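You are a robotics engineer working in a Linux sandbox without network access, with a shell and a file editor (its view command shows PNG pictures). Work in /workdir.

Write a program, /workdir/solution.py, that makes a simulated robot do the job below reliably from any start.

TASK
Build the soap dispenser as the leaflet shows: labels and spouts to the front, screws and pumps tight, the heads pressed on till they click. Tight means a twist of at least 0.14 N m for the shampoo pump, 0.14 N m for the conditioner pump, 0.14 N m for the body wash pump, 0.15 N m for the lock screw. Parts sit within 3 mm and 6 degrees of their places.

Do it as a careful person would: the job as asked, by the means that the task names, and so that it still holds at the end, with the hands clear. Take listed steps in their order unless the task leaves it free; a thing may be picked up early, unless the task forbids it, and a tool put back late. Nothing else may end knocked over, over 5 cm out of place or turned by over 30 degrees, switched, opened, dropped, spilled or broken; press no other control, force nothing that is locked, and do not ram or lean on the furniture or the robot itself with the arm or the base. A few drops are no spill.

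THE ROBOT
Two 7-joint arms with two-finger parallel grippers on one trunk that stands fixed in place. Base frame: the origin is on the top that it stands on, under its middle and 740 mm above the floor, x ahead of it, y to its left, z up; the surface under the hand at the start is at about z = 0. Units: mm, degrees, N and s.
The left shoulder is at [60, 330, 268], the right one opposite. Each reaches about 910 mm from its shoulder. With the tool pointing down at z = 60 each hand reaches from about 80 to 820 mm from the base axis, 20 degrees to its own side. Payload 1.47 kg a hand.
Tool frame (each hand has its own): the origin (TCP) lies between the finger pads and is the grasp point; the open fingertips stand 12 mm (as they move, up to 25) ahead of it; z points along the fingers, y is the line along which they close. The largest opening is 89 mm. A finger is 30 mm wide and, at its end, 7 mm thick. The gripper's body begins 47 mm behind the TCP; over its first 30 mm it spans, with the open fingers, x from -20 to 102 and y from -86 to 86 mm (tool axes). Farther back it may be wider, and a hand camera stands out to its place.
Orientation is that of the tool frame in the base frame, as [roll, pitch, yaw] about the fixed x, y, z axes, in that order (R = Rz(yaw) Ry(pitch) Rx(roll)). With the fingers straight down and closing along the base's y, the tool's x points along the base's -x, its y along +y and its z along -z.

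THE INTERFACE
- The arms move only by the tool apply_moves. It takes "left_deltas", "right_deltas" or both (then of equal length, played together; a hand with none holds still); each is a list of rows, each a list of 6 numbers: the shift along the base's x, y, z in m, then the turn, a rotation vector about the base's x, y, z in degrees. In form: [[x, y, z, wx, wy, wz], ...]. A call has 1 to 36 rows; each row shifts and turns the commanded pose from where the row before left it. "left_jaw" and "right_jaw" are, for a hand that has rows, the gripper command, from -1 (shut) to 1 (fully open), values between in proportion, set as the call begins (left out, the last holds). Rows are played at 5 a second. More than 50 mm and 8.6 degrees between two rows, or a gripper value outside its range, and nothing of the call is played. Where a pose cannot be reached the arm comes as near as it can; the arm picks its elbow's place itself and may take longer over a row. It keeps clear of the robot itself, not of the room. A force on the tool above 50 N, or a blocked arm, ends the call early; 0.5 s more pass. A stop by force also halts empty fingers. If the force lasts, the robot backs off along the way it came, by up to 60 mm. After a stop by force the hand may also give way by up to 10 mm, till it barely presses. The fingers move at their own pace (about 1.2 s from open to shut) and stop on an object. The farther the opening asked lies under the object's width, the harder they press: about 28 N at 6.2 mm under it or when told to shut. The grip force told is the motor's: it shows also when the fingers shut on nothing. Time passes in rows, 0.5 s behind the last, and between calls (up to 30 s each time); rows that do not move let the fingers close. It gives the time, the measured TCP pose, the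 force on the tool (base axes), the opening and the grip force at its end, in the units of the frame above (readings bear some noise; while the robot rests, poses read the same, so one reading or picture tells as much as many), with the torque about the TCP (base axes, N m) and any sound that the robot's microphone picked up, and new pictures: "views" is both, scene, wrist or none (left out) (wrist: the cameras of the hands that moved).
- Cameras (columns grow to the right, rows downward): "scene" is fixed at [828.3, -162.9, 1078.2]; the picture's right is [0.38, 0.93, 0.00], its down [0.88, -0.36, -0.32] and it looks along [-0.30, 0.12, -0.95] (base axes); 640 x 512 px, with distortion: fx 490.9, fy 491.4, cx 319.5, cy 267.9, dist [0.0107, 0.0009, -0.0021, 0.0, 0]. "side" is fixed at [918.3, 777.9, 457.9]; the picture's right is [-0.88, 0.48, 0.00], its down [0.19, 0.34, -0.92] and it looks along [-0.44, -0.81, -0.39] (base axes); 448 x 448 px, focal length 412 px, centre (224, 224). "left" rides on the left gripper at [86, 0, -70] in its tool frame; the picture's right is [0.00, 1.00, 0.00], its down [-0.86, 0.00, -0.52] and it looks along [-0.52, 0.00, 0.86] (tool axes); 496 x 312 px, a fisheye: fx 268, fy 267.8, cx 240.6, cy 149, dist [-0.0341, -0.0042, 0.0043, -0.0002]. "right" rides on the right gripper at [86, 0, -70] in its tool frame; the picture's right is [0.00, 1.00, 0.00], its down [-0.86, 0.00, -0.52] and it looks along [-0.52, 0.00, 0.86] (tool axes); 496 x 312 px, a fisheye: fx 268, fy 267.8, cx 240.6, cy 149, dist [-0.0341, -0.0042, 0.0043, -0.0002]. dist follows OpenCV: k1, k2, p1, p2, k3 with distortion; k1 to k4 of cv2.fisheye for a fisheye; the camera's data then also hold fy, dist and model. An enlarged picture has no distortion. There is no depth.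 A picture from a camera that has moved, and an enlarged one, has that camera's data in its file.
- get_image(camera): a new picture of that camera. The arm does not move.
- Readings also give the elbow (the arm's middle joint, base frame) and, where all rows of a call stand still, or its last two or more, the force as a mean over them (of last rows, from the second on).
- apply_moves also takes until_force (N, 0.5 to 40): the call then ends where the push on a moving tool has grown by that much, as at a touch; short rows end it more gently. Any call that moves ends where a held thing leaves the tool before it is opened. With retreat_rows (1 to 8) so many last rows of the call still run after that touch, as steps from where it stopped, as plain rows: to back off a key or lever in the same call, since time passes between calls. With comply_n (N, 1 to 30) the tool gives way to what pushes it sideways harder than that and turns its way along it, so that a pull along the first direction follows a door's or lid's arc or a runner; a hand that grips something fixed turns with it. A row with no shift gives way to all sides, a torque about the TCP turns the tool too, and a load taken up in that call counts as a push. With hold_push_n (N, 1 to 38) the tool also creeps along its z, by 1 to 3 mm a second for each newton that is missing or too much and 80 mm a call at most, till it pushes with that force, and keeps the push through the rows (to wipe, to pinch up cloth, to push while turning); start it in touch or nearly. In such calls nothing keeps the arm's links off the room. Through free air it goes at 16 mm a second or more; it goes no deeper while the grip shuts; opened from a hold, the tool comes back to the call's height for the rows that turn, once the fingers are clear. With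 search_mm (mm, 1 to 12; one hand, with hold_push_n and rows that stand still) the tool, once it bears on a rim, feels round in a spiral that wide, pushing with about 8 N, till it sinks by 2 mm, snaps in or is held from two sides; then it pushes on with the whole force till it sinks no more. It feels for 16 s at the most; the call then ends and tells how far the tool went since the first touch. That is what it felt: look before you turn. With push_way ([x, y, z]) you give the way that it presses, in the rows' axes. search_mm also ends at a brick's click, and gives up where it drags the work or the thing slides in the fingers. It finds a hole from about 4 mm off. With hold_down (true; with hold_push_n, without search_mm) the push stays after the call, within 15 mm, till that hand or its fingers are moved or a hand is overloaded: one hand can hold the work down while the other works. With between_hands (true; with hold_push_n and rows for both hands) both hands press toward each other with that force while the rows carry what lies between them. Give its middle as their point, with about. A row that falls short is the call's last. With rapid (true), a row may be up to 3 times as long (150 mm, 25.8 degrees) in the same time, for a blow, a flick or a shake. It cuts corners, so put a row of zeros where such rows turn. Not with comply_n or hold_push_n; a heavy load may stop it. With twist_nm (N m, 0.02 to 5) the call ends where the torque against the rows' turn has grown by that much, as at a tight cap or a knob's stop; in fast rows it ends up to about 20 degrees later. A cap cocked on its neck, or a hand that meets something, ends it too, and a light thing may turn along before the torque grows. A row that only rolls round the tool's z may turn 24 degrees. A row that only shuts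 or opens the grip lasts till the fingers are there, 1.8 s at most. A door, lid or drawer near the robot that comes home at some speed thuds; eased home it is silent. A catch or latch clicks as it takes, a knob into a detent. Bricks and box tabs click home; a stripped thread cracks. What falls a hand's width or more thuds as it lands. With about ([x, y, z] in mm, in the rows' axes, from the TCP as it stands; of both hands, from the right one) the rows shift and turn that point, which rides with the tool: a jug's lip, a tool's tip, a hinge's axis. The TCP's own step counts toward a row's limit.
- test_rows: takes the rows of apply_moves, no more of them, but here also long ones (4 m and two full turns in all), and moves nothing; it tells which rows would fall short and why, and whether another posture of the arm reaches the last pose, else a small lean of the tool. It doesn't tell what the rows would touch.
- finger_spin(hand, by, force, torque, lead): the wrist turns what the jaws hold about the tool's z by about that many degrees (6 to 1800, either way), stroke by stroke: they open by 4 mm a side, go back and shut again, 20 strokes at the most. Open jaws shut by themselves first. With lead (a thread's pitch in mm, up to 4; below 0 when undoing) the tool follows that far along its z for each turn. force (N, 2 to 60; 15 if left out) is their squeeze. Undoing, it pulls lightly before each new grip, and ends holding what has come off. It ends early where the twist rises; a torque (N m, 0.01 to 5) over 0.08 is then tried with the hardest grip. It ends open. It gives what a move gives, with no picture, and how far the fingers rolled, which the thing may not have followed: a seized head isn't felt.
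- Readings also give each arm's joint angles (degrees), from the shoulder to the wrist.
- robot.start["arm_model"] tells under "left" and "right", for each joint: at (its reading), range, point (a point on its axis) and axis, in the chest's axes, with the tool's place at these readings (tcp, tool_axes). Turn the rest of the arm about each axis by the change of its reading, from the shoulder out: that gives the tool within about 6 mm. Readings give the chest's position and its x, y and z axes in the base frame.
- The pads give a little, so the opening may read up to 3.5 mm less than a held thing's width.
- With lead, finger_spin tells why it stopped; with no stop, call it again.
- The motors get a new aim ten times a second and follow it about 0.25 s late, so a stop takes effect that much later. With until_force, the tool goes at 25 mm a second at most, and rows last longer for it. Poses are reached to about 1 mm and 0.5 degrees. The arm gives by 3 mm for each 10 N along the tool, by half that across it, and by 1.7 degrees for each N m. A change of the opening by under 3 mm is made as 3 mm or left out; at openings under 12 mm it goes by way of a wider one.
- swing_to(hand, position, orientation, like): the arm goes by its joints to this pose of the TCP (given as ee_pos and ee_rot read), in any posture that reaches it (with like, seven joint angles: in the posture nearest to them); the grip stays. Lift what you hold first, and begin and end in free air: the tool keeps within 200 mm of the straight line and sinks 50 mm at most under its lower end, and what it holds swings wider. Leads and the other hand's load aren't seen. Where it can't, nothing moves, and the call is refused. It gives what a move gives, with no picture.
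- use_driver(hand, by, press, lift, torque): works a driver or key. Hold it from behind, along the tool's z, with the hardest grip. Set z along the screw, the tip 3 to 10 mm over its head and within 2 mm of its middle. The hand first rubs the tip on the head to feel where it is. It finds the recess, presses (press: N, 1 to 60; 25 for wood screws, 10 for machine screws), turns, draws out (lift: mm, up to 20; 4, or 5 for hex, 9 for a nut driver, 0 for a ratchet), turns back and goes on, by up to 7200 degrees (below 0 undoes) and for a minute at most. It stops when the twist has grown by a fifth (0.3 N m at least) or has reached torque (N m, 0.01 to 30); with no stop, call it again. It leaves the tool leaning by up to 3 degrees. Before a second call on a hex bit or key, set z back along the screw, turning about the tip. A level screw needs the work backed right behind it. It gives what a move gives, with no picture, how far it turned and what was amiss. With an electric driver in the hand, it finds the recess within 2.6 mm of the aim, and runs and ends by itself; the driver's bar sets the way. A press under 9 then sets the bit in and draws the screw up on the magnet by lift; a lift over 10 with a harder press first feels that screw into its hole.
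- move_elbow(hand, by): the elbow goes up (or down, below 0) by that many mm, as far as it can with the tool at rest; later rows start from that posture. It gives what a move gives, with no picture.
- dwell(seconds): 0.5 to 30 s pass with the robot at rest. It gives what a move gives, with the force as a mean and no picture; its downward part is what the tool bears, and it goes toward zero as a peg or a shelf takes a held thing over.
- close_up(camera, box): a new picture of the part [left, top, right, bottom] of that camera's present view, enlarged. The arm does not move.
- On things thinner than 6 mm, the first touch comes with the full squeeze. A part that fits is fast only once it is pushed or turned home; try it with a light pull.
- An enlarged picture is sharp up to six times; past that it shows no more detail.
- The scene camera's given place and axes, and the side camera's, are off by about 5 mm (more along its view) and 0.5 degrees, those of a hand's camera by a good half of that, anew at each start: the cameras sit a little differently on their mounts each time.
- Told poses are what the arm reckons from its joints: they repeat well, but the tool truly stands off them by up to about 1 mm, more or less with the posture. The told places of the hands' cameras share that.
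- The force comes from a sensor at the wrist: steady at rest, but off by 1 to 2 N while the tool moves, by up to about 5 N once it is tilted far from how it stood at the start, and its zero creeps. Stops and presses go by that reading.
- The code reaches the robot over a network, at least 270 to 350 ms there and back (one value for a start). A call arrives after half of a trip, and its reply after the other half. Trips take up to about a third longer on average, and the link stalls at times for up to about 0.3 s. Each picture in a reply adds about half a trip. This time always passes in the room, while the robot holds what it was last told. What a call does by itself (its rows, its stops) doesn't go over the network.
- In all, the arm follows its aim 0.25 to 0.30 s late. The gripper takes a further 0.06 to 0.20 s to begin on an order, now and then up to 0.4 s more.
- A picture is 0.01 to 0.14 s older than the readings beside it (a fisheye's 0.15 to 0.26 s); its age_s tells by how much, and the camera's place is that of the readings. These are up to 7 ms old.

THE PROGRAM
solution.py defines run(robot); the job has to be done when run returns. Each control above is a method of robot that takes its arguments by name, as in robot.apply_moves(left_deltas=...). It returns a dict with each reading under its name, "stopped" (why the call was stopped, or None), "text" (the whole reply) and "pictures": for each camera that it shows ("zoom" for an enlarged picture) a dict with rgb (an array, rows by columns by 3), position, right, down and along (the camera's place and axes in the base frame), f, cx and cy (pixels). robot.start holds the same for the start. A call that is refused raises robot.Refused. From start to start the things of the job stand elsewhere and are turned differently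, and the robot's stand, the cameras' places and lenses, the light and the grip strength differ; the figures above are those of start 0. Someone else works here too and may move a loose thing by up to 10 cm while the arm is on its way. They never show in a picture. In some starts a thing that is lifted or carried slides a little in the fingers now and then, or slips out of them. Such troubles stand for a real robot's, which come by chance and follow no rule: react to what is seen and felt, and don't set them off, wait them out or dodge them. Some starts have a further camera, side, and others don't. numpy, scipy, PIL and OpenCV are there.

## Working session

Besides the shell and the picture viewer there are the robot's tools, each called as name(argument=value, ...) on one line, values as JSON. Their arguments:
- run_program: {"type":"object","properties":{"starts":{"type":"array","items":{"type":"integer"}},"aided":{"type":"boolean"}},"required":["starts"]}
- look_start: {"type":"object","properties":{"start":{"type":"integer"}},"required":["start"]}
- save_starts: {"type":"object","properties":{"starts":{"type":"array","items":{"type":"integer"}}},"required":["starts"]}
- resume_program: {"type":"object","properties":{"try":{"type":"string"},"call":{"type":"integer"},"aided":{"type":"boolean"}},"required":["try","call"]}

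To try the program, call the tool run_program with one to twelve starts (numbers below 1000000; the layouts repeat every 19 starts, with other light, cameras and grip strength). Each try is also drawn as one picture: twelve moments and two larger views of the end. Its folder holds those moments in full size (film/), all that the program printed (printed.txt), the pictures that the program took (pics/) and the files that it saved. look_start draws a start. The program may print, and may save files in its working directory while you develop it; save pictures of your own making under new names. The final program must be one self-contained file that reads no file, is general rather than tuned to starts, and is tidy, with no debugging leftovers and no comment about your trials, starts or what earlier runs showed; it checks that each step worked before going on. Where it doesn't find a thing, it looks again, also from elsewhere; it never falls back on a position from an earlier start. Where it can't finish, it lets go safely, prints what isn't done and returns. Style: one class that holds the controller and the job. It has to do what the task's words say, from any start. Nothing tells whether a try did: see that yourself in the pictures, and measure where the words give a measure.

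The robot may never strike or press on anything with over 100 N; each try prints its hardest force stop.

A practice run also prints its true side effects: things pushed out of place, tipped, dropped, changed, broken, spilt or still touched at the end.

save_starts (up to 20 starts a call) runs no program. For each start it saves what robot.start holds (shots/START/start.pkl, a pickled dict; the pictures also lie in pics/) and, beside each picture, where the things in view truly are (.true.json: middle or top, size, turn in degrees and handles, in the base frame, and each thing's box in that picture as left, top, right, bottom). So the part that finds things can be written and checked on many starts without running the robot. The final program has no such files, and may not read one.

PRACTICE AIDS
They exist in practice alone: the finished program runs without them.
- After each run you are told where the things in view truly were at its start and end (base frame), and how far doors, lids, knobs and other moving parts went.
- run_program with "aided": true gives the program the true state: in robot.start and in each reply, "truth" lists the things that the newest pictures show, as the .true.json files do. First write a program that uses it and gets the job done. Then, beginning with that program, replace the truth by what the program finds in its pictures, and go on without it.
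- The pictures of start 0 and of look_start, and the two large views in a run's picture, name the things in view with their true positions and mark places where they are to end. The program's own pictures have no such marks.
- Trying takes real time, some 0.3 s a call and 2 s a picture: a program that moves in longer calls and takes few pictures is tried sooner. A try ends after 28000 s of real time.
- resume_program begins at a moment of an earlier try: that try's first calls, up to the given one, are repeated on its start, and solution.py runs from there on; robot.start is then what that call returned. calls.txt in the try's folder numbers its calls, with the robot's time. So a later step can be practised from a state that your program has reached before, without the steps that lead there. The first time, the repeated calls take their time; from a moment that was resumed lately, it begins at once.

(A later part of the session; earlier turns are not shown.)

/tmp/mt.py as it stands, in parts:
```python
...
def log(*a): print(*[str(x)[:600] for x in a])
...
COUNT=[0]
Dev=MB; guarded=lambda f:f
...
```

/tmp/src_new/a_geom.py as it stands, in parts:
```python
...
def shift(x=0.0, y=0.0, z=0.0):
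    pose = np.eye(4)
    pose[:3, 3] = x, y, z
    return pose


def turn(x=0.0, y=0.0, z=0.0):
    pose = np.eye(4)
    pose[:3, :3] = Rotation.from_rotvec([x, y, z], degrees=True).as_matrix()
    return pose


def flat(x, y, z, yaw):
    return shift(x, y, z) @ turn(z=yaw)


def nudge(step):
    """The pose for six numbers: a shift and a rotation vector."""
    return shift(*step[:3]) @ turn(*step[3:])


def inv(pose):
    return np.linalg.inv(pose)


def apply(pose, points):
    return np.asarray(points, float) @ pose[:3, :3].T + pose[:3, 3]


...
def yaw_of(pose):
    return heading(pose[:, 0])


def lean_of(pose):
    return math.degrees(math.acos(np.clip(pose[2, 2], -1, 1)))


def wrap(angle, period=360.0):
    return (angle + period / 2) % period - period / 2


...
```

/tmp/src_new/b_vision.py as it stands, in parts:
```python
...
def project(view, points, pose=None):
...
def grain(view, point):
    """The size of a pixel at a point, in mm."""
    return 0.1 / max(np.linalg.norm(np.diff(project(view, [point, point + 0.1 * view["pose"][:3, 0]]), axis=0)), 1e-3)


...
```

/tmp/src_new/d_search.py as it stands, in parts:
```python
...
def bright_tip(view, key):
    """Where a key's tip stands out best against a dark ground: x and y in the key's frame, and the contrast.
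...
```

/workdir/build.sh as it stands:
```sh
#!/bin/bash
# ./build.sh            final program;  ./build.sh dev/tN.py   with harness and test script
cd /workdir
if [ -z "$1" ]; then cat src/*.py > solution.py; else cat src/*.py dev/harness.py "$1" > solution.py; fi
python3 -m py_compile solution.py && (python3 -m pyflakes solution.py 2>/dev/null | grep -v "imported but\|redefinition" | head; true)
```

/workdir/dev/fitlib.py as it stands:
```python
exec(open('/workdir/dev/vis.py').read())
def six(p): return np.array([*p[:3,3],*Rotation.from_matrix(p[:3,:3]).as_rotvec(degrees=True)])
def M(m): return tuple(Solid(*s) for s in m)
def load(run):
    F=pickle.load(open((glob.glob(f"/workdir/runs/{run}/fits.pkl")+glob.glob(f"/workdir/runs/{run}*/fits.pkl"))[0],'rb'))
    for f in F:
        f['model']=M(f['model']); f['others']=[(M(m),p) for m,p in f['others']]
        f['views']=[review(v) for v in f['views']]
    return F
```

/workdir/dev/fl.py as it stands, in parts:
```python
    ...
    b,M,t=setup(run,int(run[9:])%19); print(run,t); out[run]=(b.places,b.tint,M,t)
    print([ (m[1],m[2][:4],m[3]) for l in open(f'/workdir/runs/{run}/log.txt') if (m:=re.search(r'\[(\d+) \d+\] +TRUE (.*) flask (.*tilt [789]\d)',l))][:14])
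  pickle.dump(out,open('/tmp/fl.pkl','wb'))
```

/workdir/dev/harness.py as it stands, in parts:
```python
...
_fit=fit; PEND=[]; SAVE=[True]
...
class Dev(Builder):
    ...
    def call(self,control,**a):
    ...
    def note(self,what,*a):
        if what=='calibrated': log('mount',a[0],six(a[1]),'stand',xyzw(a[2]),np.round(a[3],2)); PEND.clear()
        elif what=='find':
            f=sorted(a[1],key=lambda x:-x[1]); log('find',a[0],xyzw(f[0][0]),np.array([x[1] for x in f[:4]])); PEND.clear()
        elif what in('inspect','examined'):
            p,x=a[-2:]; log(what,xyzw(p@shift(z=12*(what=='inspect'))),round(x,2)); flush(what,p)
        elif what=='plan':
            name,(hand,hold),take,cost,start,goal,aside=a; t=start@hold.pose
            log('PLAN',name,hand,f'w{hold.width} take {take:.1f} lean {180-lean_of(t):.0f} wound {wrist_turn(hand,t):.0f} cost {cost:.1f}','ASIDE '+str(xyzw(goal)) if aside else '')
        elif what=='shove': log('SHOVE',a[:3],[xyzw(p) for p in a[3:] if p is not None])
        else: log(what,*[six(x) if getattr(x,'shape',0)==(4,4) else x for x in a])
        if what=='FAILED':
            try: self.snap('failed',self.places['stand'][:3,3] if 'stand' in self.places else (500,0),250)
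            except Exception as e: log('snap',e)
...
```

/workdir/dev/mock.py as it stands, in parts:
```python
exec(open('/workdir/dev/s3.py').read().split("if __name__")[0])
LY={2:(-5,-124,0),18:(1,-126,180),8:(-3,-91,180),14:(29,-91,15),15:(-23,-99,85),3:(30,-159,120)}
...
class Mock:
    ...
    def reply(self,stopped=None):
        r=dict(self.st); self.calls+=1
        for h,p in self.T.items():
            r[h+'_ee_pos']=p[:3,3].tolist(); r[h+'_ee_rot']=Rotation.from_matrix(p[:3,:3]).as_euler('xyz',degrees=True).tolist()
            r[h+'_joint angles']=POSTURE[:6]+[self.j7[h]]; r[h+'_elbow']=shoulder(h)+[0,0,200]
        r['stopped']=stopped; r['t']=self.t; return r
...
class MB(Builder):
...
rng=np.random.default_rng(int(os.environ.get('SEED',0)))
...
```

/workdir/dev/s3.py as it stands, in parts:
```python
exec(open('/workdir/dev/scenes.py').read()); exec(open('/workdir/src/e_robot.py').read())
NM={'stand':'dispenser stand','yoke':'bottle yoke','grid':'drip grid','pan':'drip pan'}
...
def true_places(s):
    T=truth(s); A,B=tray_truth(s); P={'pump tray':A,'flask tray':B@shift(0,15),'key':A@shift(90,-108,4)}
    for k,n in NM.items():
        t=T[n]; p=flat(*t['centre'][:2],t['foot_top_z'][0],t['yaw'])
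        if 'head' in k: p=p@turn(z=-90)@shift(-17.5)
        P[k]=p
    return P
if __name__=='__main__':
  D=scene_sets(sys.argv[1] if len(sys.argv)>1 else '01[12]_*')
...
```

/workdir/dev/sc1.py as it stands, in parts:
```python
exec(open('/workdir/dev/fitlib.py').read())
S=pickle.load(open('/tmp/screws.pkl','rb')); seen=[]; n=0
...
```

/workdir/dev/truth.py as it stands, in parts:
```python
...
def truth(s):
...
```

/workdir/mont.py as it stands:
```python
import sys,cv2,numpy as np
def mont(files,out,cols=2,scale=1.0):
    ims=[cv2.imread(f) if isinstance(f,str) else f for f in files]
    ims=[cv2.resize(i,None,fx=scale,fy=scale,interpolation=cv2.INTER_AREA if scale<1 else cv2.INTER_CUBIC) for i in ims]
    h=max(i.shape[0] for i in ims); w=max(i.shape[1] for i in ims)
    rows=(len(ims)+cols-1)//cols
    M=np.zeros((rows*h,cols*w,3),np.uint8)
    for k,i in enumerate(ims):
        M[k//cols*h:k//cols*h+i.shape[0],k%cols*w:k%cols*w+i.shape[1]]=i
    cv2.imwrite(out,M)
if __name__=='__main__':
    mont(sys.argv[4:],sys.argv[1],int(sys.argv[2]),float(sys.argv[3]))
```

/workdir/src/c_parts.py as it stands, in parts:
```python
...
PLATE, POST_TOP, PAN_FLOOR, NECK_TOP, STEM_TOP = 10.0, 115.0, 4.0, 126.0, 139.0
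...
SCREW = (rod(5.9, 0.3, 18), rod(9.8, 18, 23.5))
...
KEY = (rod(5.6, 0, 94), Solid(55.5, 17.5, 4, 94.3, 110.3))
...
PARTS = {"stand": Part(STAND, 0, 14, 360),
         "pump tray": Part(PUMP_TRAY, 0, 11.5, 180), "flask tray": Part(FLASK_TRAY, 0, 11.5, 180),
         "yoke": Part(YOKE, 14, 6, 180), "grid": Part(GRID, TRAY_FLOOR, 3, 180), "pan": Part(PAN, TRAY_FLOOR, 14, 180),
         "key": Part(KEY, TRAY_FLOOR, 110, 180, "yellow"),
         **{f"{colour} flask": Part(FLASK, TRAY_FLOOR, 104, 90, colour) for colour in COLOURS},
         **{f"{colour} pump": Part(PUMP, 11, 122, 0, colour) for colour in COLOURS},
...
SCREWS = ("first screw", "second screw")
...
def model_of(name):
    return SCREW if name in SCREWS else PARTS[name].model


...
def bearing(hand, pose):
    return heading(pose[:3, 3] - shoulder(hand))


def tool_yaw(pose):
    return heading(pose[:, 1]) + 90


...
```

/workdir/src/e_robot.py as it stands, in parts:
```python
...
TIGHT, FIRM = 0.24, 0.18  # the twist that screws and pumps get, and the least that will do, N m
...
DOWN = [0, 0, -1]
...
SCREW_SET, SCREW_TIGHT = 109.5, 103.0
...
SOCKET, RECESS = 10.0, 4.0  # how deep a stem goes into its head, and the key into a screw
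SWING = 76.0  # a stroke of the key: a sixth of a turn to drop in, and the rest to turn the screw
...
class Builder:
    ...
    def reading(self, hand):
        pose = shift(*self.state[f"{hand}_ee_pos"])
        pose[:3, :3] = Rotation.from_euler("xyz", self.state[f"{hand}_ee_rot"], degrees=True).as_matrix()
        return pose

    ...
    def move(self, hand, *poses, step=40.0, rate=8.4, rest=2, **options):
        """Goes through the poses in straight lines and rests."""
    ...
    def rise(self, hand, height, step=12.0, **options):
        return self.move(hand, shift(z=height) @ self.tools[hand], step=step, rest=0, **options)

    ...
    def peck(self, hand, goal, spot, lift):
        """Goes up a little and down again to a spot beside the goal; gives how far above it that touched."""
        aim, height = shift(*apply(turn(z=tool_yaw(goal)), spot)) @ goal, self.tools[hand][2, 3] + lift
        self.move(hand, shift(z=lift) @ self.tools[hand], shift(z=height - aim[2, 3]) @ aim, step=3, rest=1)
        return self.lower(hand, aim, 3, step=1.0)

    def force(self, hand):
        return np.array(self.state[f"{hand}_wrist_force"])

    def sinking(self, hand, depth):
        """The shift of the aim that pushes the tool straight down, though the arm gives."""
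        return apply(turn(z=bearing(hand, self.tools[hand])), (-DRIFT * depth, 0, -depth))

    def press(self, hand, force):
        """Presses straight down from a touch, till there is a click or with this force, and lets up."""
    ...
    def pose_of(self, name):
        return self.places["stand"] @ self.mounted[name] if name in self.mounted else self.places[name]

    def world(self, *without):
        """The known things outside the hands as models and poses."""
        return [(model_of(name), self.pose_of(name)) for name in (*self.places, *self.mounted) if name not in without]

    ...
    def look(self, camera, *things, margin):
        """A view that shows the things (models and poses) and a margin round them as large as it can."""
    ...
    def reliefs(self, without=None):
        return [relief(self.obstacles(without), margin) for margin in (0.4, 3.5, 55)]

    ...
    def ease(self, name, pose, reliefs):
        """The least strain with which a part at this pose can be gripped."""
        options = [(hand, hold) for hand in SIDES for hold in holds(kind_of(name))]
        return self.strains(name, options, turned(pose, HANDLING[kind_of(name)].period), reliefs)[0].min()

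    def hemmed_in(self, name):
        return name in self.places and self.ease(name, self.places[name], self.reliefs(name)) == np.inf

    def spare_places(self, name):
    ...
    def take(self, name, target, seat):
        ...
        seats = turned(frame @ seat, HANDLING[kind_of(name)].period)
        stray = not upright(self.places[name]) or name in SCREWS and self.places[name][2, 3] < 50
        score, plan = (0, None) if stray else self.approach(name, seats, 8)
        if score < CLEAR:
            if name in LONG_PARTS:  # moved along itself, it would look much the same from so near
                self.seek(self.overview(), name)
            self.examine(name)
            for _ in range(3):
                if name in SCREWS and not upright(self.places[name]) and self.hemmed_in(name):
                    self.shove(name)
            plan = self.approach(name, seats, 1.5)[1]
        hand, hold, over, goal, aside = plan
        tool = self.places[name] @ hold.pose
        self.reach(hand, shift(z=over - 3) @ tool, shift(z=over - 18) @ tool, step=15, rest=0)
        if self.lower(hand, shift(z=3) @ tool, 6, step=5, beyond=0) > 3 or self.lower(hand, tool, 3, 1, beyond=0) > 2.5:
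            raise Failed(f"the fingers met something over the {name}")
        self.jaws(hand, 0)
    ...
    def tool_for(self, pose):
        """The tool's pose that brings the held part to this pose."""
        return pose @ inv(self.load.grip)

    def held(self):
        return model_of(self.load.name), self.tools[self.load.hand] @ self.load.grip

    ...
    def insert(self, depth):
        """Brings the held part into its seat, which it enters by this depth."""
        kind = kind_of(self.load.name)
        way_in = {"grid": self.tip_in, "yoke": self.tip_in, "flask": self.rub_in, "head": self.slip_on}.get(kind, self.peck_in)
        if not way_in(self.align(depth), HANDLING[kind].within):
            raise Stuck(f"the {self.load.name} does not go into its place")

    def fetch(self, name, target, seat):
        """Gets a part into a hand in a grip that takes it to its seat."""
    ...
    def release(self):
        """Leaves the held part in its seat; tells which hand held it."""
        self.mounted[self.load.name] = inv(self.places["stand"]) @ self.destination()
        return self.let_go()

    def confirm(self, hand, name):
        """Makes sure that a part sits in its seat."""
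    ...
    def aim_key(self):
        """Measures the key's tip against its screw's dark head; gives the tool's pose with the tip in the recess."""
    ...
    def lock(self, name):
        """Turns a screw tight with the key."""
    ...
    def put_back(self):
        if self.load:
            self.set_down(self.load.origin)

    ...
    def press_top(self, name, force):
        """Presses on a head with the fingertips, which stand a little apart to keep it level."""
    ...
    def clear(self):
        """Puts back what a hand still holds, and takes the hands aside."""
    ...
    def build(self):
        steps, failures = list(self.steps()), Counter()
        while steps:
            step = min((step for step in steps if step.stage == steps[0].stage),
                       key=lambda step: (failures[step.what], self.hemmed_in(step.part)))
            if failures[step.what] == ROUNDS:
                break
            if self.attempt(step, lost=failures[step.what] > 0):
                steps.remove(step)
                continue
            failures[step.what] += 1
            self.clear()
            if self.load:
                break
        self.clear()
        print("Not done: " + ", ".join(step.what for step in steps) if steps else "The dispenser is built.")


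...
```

```bash
cd /workdir; python3 - <<'E'
def sub(path,old,new):
    s=open(path).read(); assert s.count(old)==1,(path,old,s.count(old)); open(path,'w').write(s.replace(old,new))
R='src/e_robot.py'
sub(R,'''    def hemmed_in(self, name):
        return name in self.places and self.ease(name, self.places[name], self.reliefs(name)) == np.inf
''','''    def hindrance(self, name):
        """How hard it is to grip a part where it is; infinite if it is hemmed in."""
        return self.ease(name, self.places[name], self.reliefs(name)) if name in self.places else 0
''')
sub(R,'and self.hemmed_in(name):','and self.hindrance(name) == np.inf:')
sub(R,'self.hemmed_in(step.part)))','np.floor(self.hindrance(step.part))))')
E
./mk.sh; grep -n "PLAN key" -B6 runs/019_start161/log.txt | cut -c1-200; sed -n 338,346p runs/019_start161/calls.txt | cut -c1-200; grep -h "^\[[0-9]* [0-9]*\] mount" runs/019_start161/log.txt; grep "KEY steps" runs/019_start16[1345]/log.txt | cut -c1-600
```

```text
0 t1329 calls445 pics119 j7 140 ng the parts far594 low -5.7 blue head  
1 t1344 calls448 pics119 j7 154 ng the parts far609 low -5.7 blue head  
2 t1434 calls478 pics129 j7 138 ng the parts far585 low -10.2 second screw  SHOVEl15g28d44/1.5 ss:l12/0.2+48.0*@[535. 280.]w24 ss:l45/3.3+22.7*@[529. 290.]w9.8
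3 t1415 calls474 pics127 j7 157 ng the parts far621 low -5.7 blue head  ss:l9/0.1+50.2*@[551. -40.]w9.8 ss:l45/3.5+23.0*@[519. -30.]w9.8
4 t1337 calls446 pics119 j7 155 ng the parts far564 low -5.7 blue head  
5 t1370 calls448 pics119 j7 153 ng the parts far597 low -7.7 blue head  
6 t1342 calls446 pics119 j7 143 ng the parts far611 low -5.7 blue head  
7 t1367 calls449 pics119 j7 152 ng the parts far628 low -7.7 blue head  
8 t1416 calls476 pics127 j7 142 ng the parts far592 low -5.7 blue head  ss:l0/0.0+47.4*@[554. 348.]w24 ss:l45/3.3+22.7*@[548. 337.]w9.8
9 t1360 calls451 pics119 j7 158 ng the parts far612 low -5.7 blue head  
10 t1381 calls448 pics119 j7 148  first screw far633 low -7.7 blue head  ke:l24/1.2+2.0
11 t1346 calls447 pics119 j7 148  first screw far619 low -5.7 blue head  
12 t1361 calls449 pics119 j7 144 second screw far598 low -5.7 blue head  
13 t1350 calls447 pics119 j7 148  first screw far621 low -5.7 blue head  
14 t1479 calls487 pics129 j7 139 ng the parts far529 low -5.7 blue head  SHOVEl30g28d44/9.9 ss:l0/0.0+49.6*@[ 317. -160.]w24 ss:r45/3.6+22.7*@[ 323. -170.]w9.8
15 t1475 calls484 pics127 j7 149  first screw far640 low -6.5 orange head  ss:l0/0.2+48.7*@[567.  32.]w24 ss:r45/3.6+23.0*@[497.  21.]w9.8 ke:l24/1.2+2.2 oh:l10/0.2+3.3
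16 t1375 calls459 pics121 j7 140 ng the parts far602 low -6.5 green head  oh:l0/0.0+21.2*@[562. 375.]w22 gh:l10/0.2+3.8
17 t1390 calls460 pics121 j7 152 ng the parts far611 low -7.7 blue head  gh:l0/0.0+20.9*@[423. 197.]w22 bh:l10/0.2+3.7
18 t1492 calls489 pics131 j7 151  first screw far638 low -5.7 blue head  SHOVEl15g28d44/2.4 SHOVEl21g14d44/0.5 ss:l0/0.1+47.8*@[571.   2.]w9.8 ss:l45/3.6+23.0*@[501.  12.]w9.8
425-[336 4073]     r 8 {'right_jaw': -0.550561797752809} t843 [459.9  61.8 192.8] y-21 l0.1 F [0.1 0.3 0. ] T [-0.05  0.01  0.  ] gap 19.5 0.0 J [18, 22, 31, 98, -12, 64, 74]  
426-[337 4076]   fit43 stand [561.52  32.54   0.   152.94   0.  ] d [ 0.07 -0.01  0.    0.    0.    0.03] score 0.79
427-[339 4089]     r 12 {'right_jaw': -0.550561797752809} t848 [459.8  62.2 192.8] y44 l0.0 F [ 0.   0.  -0.1] T [ 0.01 -0.01  0.02] gap 19.5 0.1 J [8, 24, 43, 98, -18, 65, 12]  
428-[340 4092]   fit44 first screw [460.04  61.57 103.83 -27.06   0.  ] d [ 0.2   0.09  0.83  0.    0.   -0.  ] score 0.94
429-[340 4092] left first screw 0.8 True
430-[340 4092] STEP key t848
431:[340 4092] PLAN key left w17.5 take 0.3 lean 0 wound 82 cost 0.0 
432:[340 4092] PLAN key left w17.5 take 0.3 lean 0 wound 82 cost 0.0 
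338 844.6 s close_up
339 848.4 s apply_moves
340 848.8 s close_up
341 854.5 s apply_moves
342 855.8 s move_elbow
343 859.9 s apply_moves
344 860.2 s close_up
345 862.0 s apply_moves
346 863.9 s apply_moves
[8 333] mount scene [-0.   -0.09 -0.81 -0.11  0.27 -0.07] stand [560.75  27.89   0.   153.11   0.  ] [0.88]
[17 501] mount left [ 0.06  0.61 -2.06 -0.02  0.01 -0.12] stand [560.58  31.33   0.   153.05   0.  ] [0.63 0.7  0.82 0.83]
[27 662] mount right [-1.22  1.83 -4.69  0.    0.24  0.11] stand [561.37  31.35   0.   153.06   0.  ] [0.77 0.89 0.77 0.88]
runs/019_start161/log.txt:[368 4364] KEY steps (-87.6, -57.0, 0.01, '') [(-89.4, -57.0, 0.01, ''), (268.8, -57.0, 0.01, ''), (266.4, -57.0, 0.0, ''), (264.8, -58.0, 0.27, 'S'), (263.3, -59.0, 0.34, ''), (261.1, -61.0, 0.37, ''), (259.1, -63.0, 0.39, ''), (257.2, -65.0, 0.4, '')] (259.7, -65.0, -0.01, '') (259.7, -65.0, -0.01, '')
runs/019_start163/log.txt:[347 4250] KEY steps (-66.8, -36.0, -0.03, '') [(-68.8, -36.0, -0.03, ''), (-70.6, -36.0, -0.04, ''), (-72.7, -36.0, 0.09, ''), (-74.6, -37.0, 0.32, ''), (-76.3, -39.0, 0.32, ''), (-78.5, -41.0, 0.33, ''), (-80.3, -43.0, 0.34, ''), (-82.4, -45.0, 0.38, '')] (-80.2, -45.0, -0.02, '') (-80.1, -45.0, -0.02, '')
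runs/019_start164/log.txt:[334 4154] KEY steps (-65.2, 147.0, -0.01, '') [(-66.9, 147.0, -0.01, ''), (-68.9, 147.0, -0.01, ''), (-70.5, 147.0, 0.23, ''), (-72.7, 145.0, 0.3, ''), (-74.6, 143.0, 0.33, ''), (-76.7, 141.0, 0.34, ''), (-78.5, 139.0, 0.38, ''), (-80.5, 137.0, 0.39, '')] (-78.0, 137.0, -0.01, '') (-78.1, 137.0, -0.01, '')
runs/019_start165/log.txt:[335 4261] KEY steps (-42.6, -69.0, 0.01, '') [(-44.4, -69.0, 0.0, ''), (-46.3, -69.0, 0.13, ''), (-48.1, -71.0, 0.3, ''), (-49.9, -72.0, 0.32, ''), (-51.9, -74.0, 0.35, ''), (-54.1, -76.0, 0.35, ''), (-56.0, -78.0, 0.38, ''), (-58.0, -80.0, 0.4, '')] (-55.8, -80.0, 0.0, '') (-55.8, -80.0, 0.0, '')
```

```bash
cd /workdir
cat > dev/state.py <<'E'
# python3 dev/state.py run fitno layout  -> prints base64 state of world at that fit
import sys,base64,re
exec(open('/workdir/dev/fitlib.py').read()); exec(open('/workdir/dev/s3.py').read().split("if __name__")[0].split('\n',1)[1].replace('T=truth(s)','T=truth(s)'))
run,k=sys.argv[1],int(sys.argv[2]); F=load(run); f=F[k]
mounts={}
for l in open(f'/workdir/runs/{run}/log.txt'):
    m=re.match(r'\[\d+ \d+\] mount (\w+) \[(.*?)\]',l)
    if m: mounts[m[1]]=nudge(np.array(m[2].split(),float)).tolist()
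W=[(m,p) for m,p in f['others']]+[(f['model'],f['pose'])]
for m,p in W: print([n for n in (*PARTS,*SCREWS) if model_of(n)==m][:1],p[:3,3].round(1),round(yaw_of(p)),file=sys.stderr)
print(repr(dict(mounts=mounts,world=[p.round(4).tolist() for m,p in W])))
E
python3 dev/state.py 019_start161 44 > /tmp/state.txt; wc /tmp/state.txt; grep -E "find .*(pump|head|flask) " runs/019_start161/log.txt | cut -c1-90
```

```text
   1  341 2790 /tmp/state.txt
[8 237] find pump tray [538.94 343.23   0.    92.51   0.  ] [0.84 0.58 0.57 0.56]
[8 298] find flask tray [ 534.18 -275.77    0.    -88.09    0.  ] [0.71 0.71 0.71 0.71]
[27 735] find orange flask [ 454.7  -184.09    4.      2.29    0.  ] [0.84 0.44 0.41 0.34]
[27 745] find green flask [ 460.48 -353.57    4.      0.81    0.  ] [0.82 0.51 0.49 0.4 ]
[27 756] find blue flask [ 457.58 -268.94    4.      2.09    0.  ] [0.82 0.62 0.3  0.25]
[27 769] find orange pump [437.53 346.78  11.     0.     0.  ] [0.74 0.48 0.36 0.36]
[27 779] find green pump [434.87 402.61  11.     0.     0.  ] [0.76 0.72 0.49 0.31]
[27 790] find blue pump [440.24 290.94  11.     0.     0.  ] [0.75 0.49 0.39 0.35]
[27 801] find orange head [510.34 385.55   4.     1.51   0.  ] [0.72 0.49 0.49 0.45]
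[27 810] find green head [515.91 265.76   4.     2.45   0.  ] [0.78 0.43 0.42 0.41]
[27 818] find blue head [523.16 304.08   4.    60.71   0.  ] [0.82 0.61 0.54 0.51]
[407 4762] find pump tray [541.98 352.24   0.    92.61   0.  ] [0.84 0.84 0.56 0.44]
[407 4767] find flask tray [ 536.44 -266.9     0.    -88.11    0.  ] [0.86 0.86 0.86 0.86]
[407 4773] find orange pump [439.04 346.69  11.    92.89   0.  ] [0.56 0.55 0.54 0.52]
[407 4774] find orange pump [439.04 346.69  11.    92.89   0.  ] [0.56 0.55 0.55 0.51]
[407 4777] find orange pump [676.68 498.61  11.23 -98.72  85.65] [0.34 0.32 0.26 0.25]
[407 4779] find green pump [435.09 402.67  11.    92.89   0.  ] [0.75 0.75 0.75 0.75]
[407 4780] find blue pump [440.44 290.97  11.     0.     0.  ] [0.75 0.75 0.48 0.32]
[407 4781] find blue head [523.4  304.1    4.    60.41   0.  ] [0.85 0.85 0.54 0.48]
[407 4782] find green head [515.78 266.03   4.    -0.34   0.  ] [0.76 0.76 0.73 0.57]['stand'] [561.5  32.5   0. ] 153
['pump tray'] [541.8 351.6   0. ] 93
['flask tray'] [ 536.4 -267.     0. ] -88
['grid'] [597.7 314.2   4. ] 93
['pan'] [ 626.8 -263.4    4. ] 92
['key'] [646.  446.1   4. ] 93
['orange pump'] [437.5 346.8  11. ] 0
['orange pump'] [434.9 402.6  11. ] 0
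['orange pump'] [440.2 290.9  11. ] 0
['orange head'] [510.3 385.5   4. ] 2
['orange head'] [515.9 265.8   4. ] 2
['orange head'] [523.2 304.1   4. ] 61
['first screw'] [649.7 354.8   4. ] 0
['orange flask'] [607.6 -13.5  10. ] 153
['orange flask'] [552.4  14.7  10. ] 153
['orange flask'] [497.2  42.9  10. ] 153
['yoke'] [552.5  14.9 115. ] 153
['first screw'] [460.   61.6 103.8] -27
```

```bash
cd /workdir; python3 - <<'E'
st=open('/tmp/state.txt').read().strip()
open('dev/r161.py','w').write('STATE='+st+'''
NAMES=['stand','pump tray','flask tray','grid','pan','key','orange pump','green pump','blue pump','orange head','green head','blue head','second screw','blue flask','green flask','orange flask','yoke','first screw']
def restore(b):
    b.lenses={c:b.call('get_image',camera=c)['pictures'][c] for c in('left','right','scene')}
    b.mounts={k:np.array(v) for k,v in STATE['mounts'].items()}
    for k,(n,p) in enumerate(zip(NAMES,STATE['world'])):
        p=np.array(p); p[:3,:3]=Rotation.from_matrix(p[:3,:3]).as_matrix()
        if k<13: b.places[n]=p
        else: b.mounted[n]=inv(b.places['stand'])@p
    b.mounted['first screw'][2,3]=SCREW_TIGHT
''')
s=open('dev/harness.py').read()
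s=s.replace("        elif what=='shove':","""        elif what=='tip':
            v,key,x,y,c=a; log(f'tip {x:+.1f} {y:+.1f} c{c:.2f}'); best=key@shift(x,y); px=project(v,best[None,:3,3])[0]; k=300/(24/grain(v,best[:3,3]))
            A=np.array([[k,0,150-k*px[0]],[0,k,150-k*px[1]]]); im=(255*(np.clip(cv2.warpAffine(v['rgb'].astype(np.float32),A,(300,300),flags=cv2.INTER_CUBIC)[...,::-1],0,255)/255)**.6).astype(np.uint8).copy()
            an=np.radians(np.arange(30,390,60))
            for p in project(v,apply(best,np.column_stack([np.cos(an),np.sin(an),0*an])*2.85))@A[:,:2].T+A[:,2]: cv2.circle(im,tuple(int(x) for x in p),1,(0,0,255),-1)
            cv2.putText(im,f'c{COUNT[0]} {x:+.1f} {y:+.1f} {c:.2f}',(3,14),0,.5,(0,255,255),1); cv2.imwrite(f'tip{COUNT[0]:04}.jpg',im)
        elif what=='shove':""")
open('dev/harness.py','w').write(s)
E
cat > dev/t11b.py <<'E'
_holds=holds; PITCH=[None]
def holds(kind):
    return [h for h in _holds(kind) if kind!='key' or PITCH[0] is None or abs(180-lean_of(h.pose)-PITCH[0])<1]
class T11(Dev):
    rack=False; rng=np.random.default_rng(1)
    def tyaw(self):
        c=[t for t in self.state.get('truth') or [] if t['name']=='lock screw' and t['centre'][2]>100]
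        k=[t['tilt'] for t in self.state.get('truth') or [] if t['name']=='hex key']
        return (c[0]['yaw'] if c else None,k[0] if k else None)
    def peek(self,tag):
        hand,screw=self.load.hand,self.load.target; keep=self.tools[hand].copy()
        view=self.look(hand,(SCREW[1:],self.pose_of(screw)),margin=14); key=self.held()[1]; (x,y),c=bright_tip(view,key); self.note('tip',view,key,x,y,c)
        key=key@shift(x,y); p,sc=_fit([view],SCREW,self.pose_of(screw),(2,2,0,0,0,0),self.world(screw)+[(KEY,key)])
        d=(key[:3,3]-p[:3,3]); d[2]-=23.5; self.tools[hand]=keep
        return f'{tag} {apply(turn(z=-bearing(hand,p)),d)} t{x:+.1f},{y:+.1f} c{c:.1f}'
    def trial(self,goal,spot,mode):
        hand=self.load.hand; dy=self.rng.uniform(-15,15); b=bearing(hand,goal)
        g=self.tool_for(shift(*apply(turn(z=b),(*spot,0)))@goal@self.load.grip@turn(z=dy))
        rim=self.peck(hand,g,(0,0,0),0); out=[f'TRIAL {mode} p{PITCH[0]} {spot} rim {rim:.1f} ph {wrap(yaw_of(self.held()[1])-(self.tyaw()[0] or 0),60):.0f}']
        if mode=='B':
            key=shift(*self.sinking(hand,RECESS))@self.held()[1]; arc=[self.tool_for(key@turn(z=-a)) for a in np.linspace(0,SWING,20)]
            self.move(hand,arc[0],step=1.5,rest=1,pressing=True); out.append(f'F{self.force(hand)}'); out.append(self.peek('pushed'))
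            free=self.move(hand,*arc[1:],pressing=True,twist_nm=TIGHT)
        else:
            out.append(self.peek('touch')); key=self.held()[1]; arc=[self.tool_for(key@turn(z=-a)) for a in np.linspace(0,SWING,26)]
            free=self.move(hand,arc[0],arc[0],*arc,twist_nm=TIGHT,hold_push_n=4,push_way=DOWN); self.tools[hand]=self.reading(hand)
        depth=goal[2,3]+RECESS-self.reading(hand)[2,3]
        out.append(f"=> {'free' if free else 'STOP'} depth {depth:.1f} turned {wrap(tool_yaw(g)-tool_yaw(self.reading(hand))):.0f} Tz {self.state[hand+'_torque'][2]} F{self.force(hand)} {self.tyaw()}")
        if free: out.append(self.peek('end'))
        log(*out)
        self.move(hand,self.tool_for(self.held()[1]@turn(z=6*(not free))),rest=0,pressing=True); self.rise(hand,goal[2,3]+RECESS+3-self.tools[hand][2,3],step=2.5)
    def keytest(self,pitch,trials):
        PITCH[0]=pitch; log('STEP key',pitch)
        try: self.lock('first screw'); log('LOCKED',self.tyaw())
        except Stuck as e: log('FAILED',e)
        for k,(spot,mode) in enumerate(trials):
            if k%4==0: goal=self.aim_key()
            self.trial(goal,spot,mode)
        self.put_back(); log('KEY BACK',[(t['centre'],t['yaw'],t['tilt']) for t in self.call('get_image',camera='left').get('truth',[]) if t['name']=='hex key'])
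    def expect(self,views,name,spans):
        if not(self.rack and name=='stand'): Dev.expect(self,views,name,spans)
    def rack_head(self,colour,force):
        self.rack=True; name,pump=f'{colour} head',f'{colour} pump'; log('STEP',name)
        self.places[pump]=flat(*self.places[pump][:3,3],yaw_of(self.places['pump tray']))
        self.fetch(name,pump,flat(0,0,STEM_TOP-SOCKET,-90)); self.clicked=False; self.insert(SOCKET)
        self.press(self.load.hand,force); self.confirm(self.release(),name)
        for force in(32,40):
            if not self.clicked: self.press_top(name,force)
        log('HEAD',self.clicked)
@guarded
def run(robot):
    b=T11(robot); restore(b)
    T=[((0,0),'B'),((.5,0),'B'),((-.5,0),'B'),((0,0),'C'),((0,.5),'B'),((0,-.5),'B'),((0,0),'C'),((1,0),'B')]
    for f in(lambda:b.keytest(0,T),lambda:b.keytest(24,T),lambda:b.rack_head('orange',30),lambda:b.rack_head('blue',30),lambda:b.rack_head('green',6)):
        try: f()
        except (Failed,robot.Refused) as e:
            log('FAILED',e); b.clear()
            if b.load: break
E
cat dev/r161.py dev/t11b.py > dev/t11.py; ./build.sh dev/t11.py; cat /tmp/mt.py
```

```text
src=open('/workdir/dev/mock.py').read().split("if __name__=='__main__':\n  for s")[0]; exec(src)
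def log(*a): print(*[str(x)[:600] for x in a])
import traceback
COUNT=[0]
Dev=MB; guarded=lambda f:f
exec(open('/workdir/dev/t10.py').read())
for s in map(int,sys.argv[1:]):
    r=Mock(s); B=b=T10(r); b.turnno=s; r.b=b; b.plans=[]; b.TP=true_places(s); b.TS=true_screws(s,b.TP['pump tray']); b.build(); print(s,r.t,r.low,r.maxj,b.plans[4:])
```

```bash
cd /workdir; cat > /tmp/mt11.py <<'E'
src=open('/workdir/dev/mock.py').read().split("if __name__=='__main__':\n  for s")[0]; exec(src)
def log(*a): print(*[str(x)[:100] for x in a])
COUNT=[0]; _fit=fit
Dev=MB; guarded=lambda f:f
Mock.get_image=lambda self,camera:dict(self.reply(),pictures={camera:{}})
exec(open('/workdir/dev/t11.py').read())
T11.what='tighten'; _i=T11.__init__
def init(self,r):
    global B; _i(self,r); B=r.b=self; self.plans=[]; self.TP=true_places(9); self.TS=[]
T11.__init__=init
r=Mock(9); run(r); print(r.t,r.low,r.maxj,B.plans)
E
OMP_NUM_THREADS=1 python3 /tmp/mt11.py 2>&1 | cut -c1-250 | tail -14
```

```text
TRIAL B p24 (-0.5, 0) rim 4.0 ph 12 F[0.2 0.1 0.2] pushed [-1.63  0.19 -4.  ] t+0.2,+0.1 c1.0 => STOP depth 4.0 turned 76 Tz 0.0 F[0.2 0.1 0.2] (None, None)
TRIAL C p24 (0, 0) rim 4.0 ph 5 touch [0.09 0.2  0.  ] t+0.2,+0.1 c1.0 => STOP depth -0.0 turned 76 Tz 0.0 F[0.2 0.1 0.2] (None, None)
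TRIAL B p24 (0, 0.5) rim 3.4 ph -1 F[0.2 0.1 0.2] pushed [-1.09  0.68 -4.59] t+0.2,+0.1 c1.0 => STOP depth 4.6 turned 76 Tz 0.0 F[0.2 0.1 0.2] (None, None)
TRIAL B p24 (0, -0.5) rim 3.4 ph 13 F[0.2 0.1 0.2] pushed [-1.13 -0.3  -4.6 ] t+0.2,+0.1 c1.0 => STOP depth 4.6 turned 76 Tz 0.0 F[0.2 0.1 0.2] (None, None)
TRIAL C p24 (0, 0) rim 4.0 ph -2 touch [ 0.12  0.19 -0.  ] t+0.2,+0.1 c1.0 => STOP depth 0.0 turned 76 Tz 0.0 F[0.2 0.1 0.2] (None, None)
TRIAL B p24 (1, 0) rim 4.0 ph 3 F[0.2 0.1 0.2] pushed [-0.1  0.2 -4. ] t+0.2,+0.1 c1.0 => STOP depth 4.0 turned 76 Tz 0.0 F[0.2 0.1 0.2] (None, None)
KEY BACK []
STEP orange head
HEAD True
STEP blue head
HEAD True
STEP green head
HEAD True
572.9000000000002 (np.float64(-1.7), 'tighten', 228) 157.7 ['ke:l0/0.3+0.0', 'ke:l24/1.2+0.9', 'oh:l0/0.0+0.2', 'bh:l10/0.3+0.4', 'gh:l10/0.2+0.2']
```

resume_program(try="019_start161", call=340, aided=true)

```text
start 161: the program ran to its end; ended at 1841 s after 456 calls; force stops 0; side effects: disp key is still touched; picture: runs/020_start161/film.png
truly, at the start (base frame, mm): dispenser stand middle [561.0, 32.0, 58.0], turned 153.0 degrees; shampoo flask middle [453.0, -185.0, 67.0], turned 92.0 degrees; body wash flask middle [456.0, -269.0, 67.0], turned 92.0 degrees; conditioner flask middle [459.0, -354.0, 67.0], turned 92.0 degrees; drip grid middle [598.0, 315.0, 16.0], turned 93.0 degrees; bottle yoke middle [551.0, -266.0, 17.0], turned 92.0 degrees; drip pan middle [626.0, -264.0, 11.0], turned 92.0 degrees; shampoo pump middle [437.0, 347.0, 81.0], turned 93.0 degrees; body wash pump middle [439.0, 291.0, 81.0], turned 93.0 degrees; conditioner pump middle [434.0, 403.0, 81.0], turned 93.0 degrees; shampoo pump head middle [528.0, 387.0, 13.0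], turned 93.0 degrees; conditioner pump head middle [533.0, 267.0, 13.0], turned 93.0 degrees; lock screw middle [648.0, 399.0, 16.0], turned 93.0 degrees; body wash pump head middle [531.0, 320.0, 13.0], turned 151.0 degrees; lock screw middle [650.0, 355.0, 16.0], turned 93.0 degrees; soap dispenser leaflet middle [263.0, 83.0, 133.0], turned 86.0 degrees
truly, at the end (base frame, mm): dispenser stand middle [561.0, 32.0, 58.0], turned 153.0 degrees; shampoo flask middle [607.0, -14.0, 73.0], turned 153.0 degrees; body wash flask middle [496.0, 43.0, 73.0], turned 153.0 degrees; conditioner flask middle [552.0, 15.0, 73.0], turned 153.0 degrees; drip grid middle [596.0, 315.0, 16.0], turned 93.0 degrees; bottle yoke middle [552.0, 15.0, 118.0], turned -27.0 degrees; drip pan middle [626.0, -264.0, 11.0], turned 92.0 degrees; shampoo pump middle [435.0, 347.0, 81.0], turned 93.0 degrees; body wash pump middle [438.0, 291.0, 81.0], turned 93.0 degrees; conditioner pump middle [433.0, 403.0, 81.0], turned 93.0 degrees; shampoo pump head middle [526.0, 387.0, 13.0], turned 93.0 degrees; conditioner pump head middle [532.0, 267.0, 13.0], turned 93.0 degrees; lock screw middle [459.0, 62.0, 115.0], turned -60.0 degrees; body wash pump head middle [530.0, 320.0, 13.0], turned 151.0 degrees; lock screw middle [648.0, 356.0, 16.0], turned 93.0 degrees; hex key middle [643.0, 448.0, 100.0], turned 92.0 degrees
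clearing the hands: the key met something as it was set down
```

```bash
cd /workdir; ls runs/020_start161 | head -50; grep -E "STEP|TRIAL|FAILED|LOCKED|stroke|tip |PLAN|KEY BACK|short|fit[0-9]" runs/020_start161/log.txt | cut -c1-260 | head -90
```

```text
calls.txt
film
film.png
fit000.jpg
fit001.jpg
fit002.jpg
fit003.jpg
fit004.jpg
fit005.jpg
fit006.jpg
fit007.jpg
fit008.jpg
fit009.jpg
fit010.jpg
fit011.jpg
fit012.jpg
fit013.jpg
fit014.jpg
fit015.jpg
fit016.jpg
fit017.jpg
fit018.jpg
fit019.jpg
fit020.jpg
fit021.jpg
fit022.jpg
fit023.jpg
fit024.jpg
fit025.jpg
fits.pkl
log.txt
pics
printed.txt
solution.py
tip0020.jpg
tip0033.jpg
tip0037.jpg
tip0044.jpg
tip0046.jpg
tip0052.jpg
tip0058.jpg
tip0068.jpg
tip0070.jpg
tip0074.jpg
tip0076.jpg
tip0082.jpg
tip0084.jpg
tip0089.jpg
tip0096.jpg
tip0098.jpg
[3 3679] STEP key 0
[3 3681] PLAN key left w17.5 take 0.3 lean 0 wound 82 cost 0.0 
[7 3719]   fit0 key [645.53 447.24   4.    92.78   0.  ] d [ 1.2   0.43  0.    0.    0.   -0.42] score 0.78
[15 3792]   fit1 stand [561.04  32.33   0.   152.85   0.  ] d [ 0.33  0.41  0.    0.    0.   -0.08] score 0.79
[18 3812]   fit2 first screw [458.75  61.6  103.   -27.15   0.  ] d [-0.8  -0.31  0.    0.    0.    0.  ] score 0.82
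[20 3820] tip -1.2 -0.2 c1.33
[20 3820]   fit3 first screw [458.83  61.73 103.   -27.15   0.  ] d [ 0.01  0.15 -0.    0.    0.   -0.  ] score 0.92
[24 3863] stroke (0.0, 0.0, 0) True 3.7
[26 3878] LOCKED (-48.0, 1)
[28 3895]   fit4 stand [561.04  32.32   0.   152.87   0.  ] d [-0.01  0.01  0.    0.    0.    0.02] score 0.78
[31 3916]   fit5 first screw [459.1   61.51 103.   -27.13   0.  ] d [ 0.33 -0.03  0.    0.    0.   -0.  ] score 0.85
[33 3925] tip -0.2 +0.2 c1.44
[33 3925]   fit6 first screw [458.77  61.53 103.   -27.13   0.  ] d [-0.31 -0.13  0.    0.    0.   -0.  ] score 0.93
[37 3958] tip -1.4 +0.0 c0.97
[38 3979] TRIAL B p0 (0, 0) rim 3.5 ph -7 F[-0.8 -0.2  3.7] pushed [-1.59 -1.16 -1.03] t-1.4,+0.0 c1.0 => STOP depth 3.6 turned 32 Tz 0.0 F[ 0.5  0.  -0.6] (-53.0, 1)
[44 4022] tip -0.6 -0.2 c1.13
[46 4060] tip -0.4 +0.2 c1.00
[46 4061] TRIAL B p0 (0.5, 0) rim 3.9 ph 11 F[0.1 0.  5.1] pushed [ 0.22 -0.43 -0.29] t-0.6,-0.2 c1.1 => free depth 0.1 turned 75 Tz 0.0 F[0.9 0.9 4.8] (-53.0, 1) end [ 1.15  0.83 -0.26] t-0.4,+0.2 c1.0
[52 4112] tip -1.6 +0.2 c0.99
[53 4130] TRIAL B p0 (-0.5, 0) rim 2.8 ph -14 F[-0.1  1.   5.6] pushed [-1.91 -0.9  -1.37] t-1.6,+0.2 c1.0 => STOP depth 3.8 turned 25 Tz 0.01 F[0.9 0.1 0.3] (-57.0, 1)
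[58 4167] tip -0.8 +0.2 c1.10
[59 4206] TRIAL C p0 (0, 0) rim 3.5 ph 14 touch [-0.8   0.16 -0.33] t-0.8,+0.2 c1.1 => STOP depth 4.1 turned 53 Tz 0.03 F[ 0.6  0.  -0.1] (-58.0, 0)
[63 4241]   fit7 stand [560.91  32.19   0.   152.86   0.  ] d [ 0.06  0.17  0.    0.    0.   -0.01] score 0.77
[66 4261]   fit8 first screw [458.9   61.72 103.   -27.14   0.  ] d [ 0.1   0.38 -0.    0.    0.    0.  ] score 0.82
[68 4272] tip -0.6 +0.0 c1.15
[68 4272]   fit9 first screw [458.95  61.53 103.   -27.14   0.  ] d [ 0.13 -0.14 -0.    0.    0.   -0.  ] score 0.92
[70 4282] tip -0.0 +0.0 c1.43
[70 4282]   fit10 first screw [458.93  61.66 103.   -27.14   0.  ] d [-0.07  0.1   0.    0.    0.   -0.  ] score 0.92
[74 4311] tip -0.2 +0.0 c0.93
[76 4347] tip -0.8 +0.2 c0.88
[76 4347] TRIAL B p0 (0, 0.5) rim 3.4 ph -3 F[0.  0.8 5.7] pushed [ 0.88  0.67 -0.73] t-0.2,+0.0 c0.9 => free depth 0.6 turned 76 Tz 0.01 F[-0.4  1.6  6. ] (-58.0, 1) end [ 0.25  1.99 -0.54] t-0.8,+0.2 c0.9
[82 4404] tip -0.8 -0.4 c0.98
[84 4442] tip -0.6 +0.2 c1.08
[84 4442] TRIAL B p0 (0, -0.5) rim 3.5 ph -0 F[-0.2  0.   5.4] pushed [-0.06 -1.61 -0.7 ] t-0.8,-0.4 c1.0 => free depth 0.7 turned 76 Tz 0.01 F[1.3 1.3 5. ] (-58.0, 1) end [ 0.66  1.03 -0.66] t-0.6,+0.2 c1.1
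[89 4480] tip -1.6 +0.0 c1.04
[90 4517] TRIAL C p0 (0, 0) rim 2.2 ph 12 touch [-1.42 -1.69 -1.83] t-1.6,+0.0 c1.0 => STOP depth 4.4 turned 50 Tz 0.01 F[ 0.4 -0.3 -0.6] (-60.0, 0)
[96 4567] tip -0.6 -0.4 c1.05
[98 4605] tip -0.8 +0.4 c0.80
[98 4605] TRIAL B p0 (1, 0) rim 3.5 ph 1 F[ 1.  -0.2  4.6] pushed [ 1.15 -0.53 -0.91] t-0.6,-0.4 c1.1 => free depth 0.5 turned 76 Tz 0.02 F[0.6 0.9 5.2] (-60.0, 1) end [ 1.7   0.85 -0.67] t-0.8,+0.4 c0.8
[106 4716] short key [0. 0.] 1.0
[109 4735] KEY BACK [([643.0, 448.0, 60.0], 93.0, 2)]
[109 4735] STEP key 24
[109 4736] PLAN key left w17.5 take 1.2 lean 24 wound 81 cost 0.9 
[111 4744]   fit11 key [641.45 447.3    4.    92.63   0.  ] d [ 0.25  4.07  0.    0.    0.   -0.15] score 0.76
[115 4788]   fit12 examined [641.39 450.64   3.22  92.1    1.82] d [ 3.34 -0.09 -0.78  0.07 -1.82 -0.53] score 0.74
[115 4789] PLAN key left w17.5 take 1.3 lean 26 wound 80 cost 0.9 
[117 4810]   fit13 key [641.37 450.56   3.23  92.34   1.73] d [ 0.11  0.35 -0.    0.   -0.    0.11] score 0.75
[125 4880]   fit14 stand [561.43  31.82   0.   152.83   0.  ] d [-0.63  0.1   0.    0.    0.   -0.03] score 0.73
[128 4901]   fit15 first screw [458.84  61.55 103.   -27.17   0.  ] d [-0.65 -0.08  0.    0.    0.    0.  ] score 0.50
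[130 4911] tip -0.8 +2.0 c0.68
[130 4911]   fit16 first screw [458.95  61.54 103.   -27.17   0.  ] d [0.1  0.03 0.   0.   0.   0.  ] score 0.86
[132 4919] tip -0.0 +2.2 c0.59
[132 4919]   fit17 first screw [459.03  61.41 103.   -27.17   0.  ] d [ 0.13 -0.08  0.    0.    0.    0.  ] score 0.82
[134 4928] tip -0.0 +1.4 c0.61
[134 4928]   fit18 first screw [459.17  61.34 103.   -27.17   0.  ] d [ 0.15 -0.    0.    0.    0.    0.  ] score 0.83
[136 4936] tip -0.0 +1.2 c0.67
[136 4936]   fit19 first screw [458.94  61.31 103.   -27.17   0.  ] d [-0.19 -0.13  0.    0.    0.    0.  ] score 0.84
[140 4993] stroke (0.0, 0.0, 0) False 6.2
[146 5074] stroke (0.0, 0.0, 0) False 6.2
[152 5149] stroke (0.0, 0.0, 0) False 5.9
[158 5235] stroke (0.0, 0.0, 0) False 6.1
[164 5315] stroke (0.0, 0.0, 0) False 6.2
[170 5398] stroke (0.0, 0.0, 0) False 6.2
[176 5479] stroke (0.0, 0.0, 0) False 6.4
[182 5547] stroke (0.0, 0.0, 0) False 6.4
[188 5615] stroke (0.0, 0.0, 0) False 6.3
[194 5682] stroke (0.0, 0.0, 0) False 6.2
[200 5759] stroke (0.0, 0.0, 0) False 6.3
[206 5846] stroke (0.0, 0.0, 0) False 6.0
[212 5923] stroke (0.0, 0.0, 0) False 6.1
[218 5999] stroke (0.0, 0.0, 0) False 6.3
[224 6077] stroke (0.0, 0.0, 0) False 6.3
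[230 6143] stroke (0.0, 0.0, 0) False 6.2
[236 6218] stroke (0.0, 0.0, 0) False 6.2
[242 6296] stroke (0.0, 0.0, 0) False 6.4
[248 6371] stroke (0.0, 0.0, 0) False 6.2
[254 6430] stroke (0.0, 0.0, 0) False 6.6
[260 6497] stroke (0.0, 0.0, 0) False 6.4
[266 6565] stroke (0.0, 0.0, 0) False 6.4
[272 6621] stroke (0.0, 0.0, 0) False 6.5
[278 6680] stroke (0.0, 0.0, 0) False 6.3
[280 6693] FAILED the key does not turn the first screw tight
[282 6709]   fit20 stand [561.48  31.95   0.   152.87   0.  ] d [ 0.01 -0.14  0.    0.    0.    0.04] score 0.75
[285 6723]   fit21 first screw [459.13  61.63 103.   -27.13   0.  ] d [0.02 0.31 0.   0.   0.   0.  ] score 0.74
[287 6730] tip -1.4 +0.6 c0.60
[287 6730]   fit22 first screw [457.81  61.15 103.   -27.13   0.  ] d [-0.95 -1.04  0.    0.    0.   -0.  ] score 0.82
[291 6755] tip -0.4 +0.4 c0.59
[293 6784] tip -0.0 -1.2 c0.21
[293 6784] TRIAL B p24 (0, 0) rim -2.5 ph 6 F[ 0.3 -0.3  3.6] pushed [-0.65  0.17 -6.24] t-0.4,+0.4 c0.6 => free depth 6.2 turned 76 Tz 0.02 F[ 0.6 -1.9  2.6] (-60.0, 4) end [ 0.17  1.04 -6.15] t-0.0,-1.2 c0.2
[299 6824] tip -0.2 +0.2 c0.65
```

```bash
cd /workdir; grep -E "STEP|TRIAL|FAILED|LOCKED|stroke|PLAN|KEY BACK|short" runs/020_start161/log.txt | cut -c1-260 | tail -42 | grep -v stroke | awk 'NR<14 || NR>36'; ls runs/020_start161/tip*; python3 mont.py /tmp/m.jpg 4 1 runs/020_start161/tip0037.jpg runs/020_start161/tip0046.jpg runs/020_start161/tip0076.jpg runs/020_start161/tip0089.jpg runs/020_start161/tip0130.jpg runs/020_start161/tip0132.jpg runs/020_start161/tip0136.jpg runs/020_start161/tip0287.jpg runs/020_start161/tip0291.jpg runs/020_start161/tip0293.jpg; python3 mont.py /tmp/m2.jpg 3 0.8 runs/020_start161/fit013.jpg runs/020_start161/fit014.jpg runs/020_start161/fit015.jpg
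```

```text
[371 7469] short key [0.45 0.78] 42.0
[373 7490] short key [ 0.45 -0.78] 42.2
[375 7510] short key [-1.8  0. ] 41.9
[377 7530] short key [-1.35  0.78] 42.0
[379 7552] short key [-1.35 -0.78] 42.0
[381 7573] short key [1.35 0.78] 42.1
[383 7597] short key [ 1.35 -0.78] 41.9
[385 7618] short key [1.8 0. ] 42.1
[387 7637] short key [-2.25  0.78] 42.1
[389 7654] short key [-2.25 -0.78] 41.9
[391 7673] short key [0.   1.57] 41.7
[393 7695] short key [ 0.   -1.57] 41.9
[395 7714] short key [-2.7  0. ] 41.9
[446 8180] short key [-2.7  0. ] 41.7
[448 8194] short key [-0.9   1.57] 41.5
[450 8208] short key [-0.9  -1.57] 41.7
[452 8220] short key [0.9  1.57] 41.6
[454 8232] short key [ 0.9  -1.57] 41.7
[456 8244] short key [2.25 0.78] 41.6
runs/020_start161/tip0020.jpg
runs/020_start161/tip0033.jpg
runs/020_start161/tip0037.jpg
runs/020_start161/tip0044.jpg
runs/020_start161/tip0046.jpg
runs/020_start161/tip0052.jpg
runs/020_start161/tip0058.jpg
runs/020_start161/tip0068.jpg
runs/020_start161/tip0070.jpg
runs/020_start161/tip0074.jpg
runs/020_start161/tip0076.jpg
runs/020_start161/tip0082.jpg
runs/020_start161/tip0084.jpg
runs/020_start161/tip0089.jpg
runs/020_start161/tip0096.jpg
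runs/020_start161/tip0098.jpg
runs/020_start161/tip0130.jpg
runs/020_start161/tip0132.jpg
runs/020_start161/tip0134.jpg
runs/020_start161/tip0136.jpg
runs/020_start161/tip0287.jpg
runs/020_start161/tip0291.jpg
runs/020_start161/tip0293.jpg
runs/020_start161/tip0299.jpg
runs/020_start161/tip0301.jpg
runs/020_start161/tip0307.jpg
runs/020_start161/tip0309.jpg
runs/020_start161/tip0314.jpg
runs/020_start161/tip0316.jpg
runs/020_start161/tip0325.jpg
runs/020_start161/tip0329.jpg
runs/020_start161/tip0331.jpg
runs/020_start161/tip0337.jpg
runs/020_start161/tip0339.jpg
runs/020_start161/tip0344.jpg
runs/020_start161/tip0346.jpg
runs/020_start161/tip0352.jpg
runs/020_start161/tip0354.jpg
```

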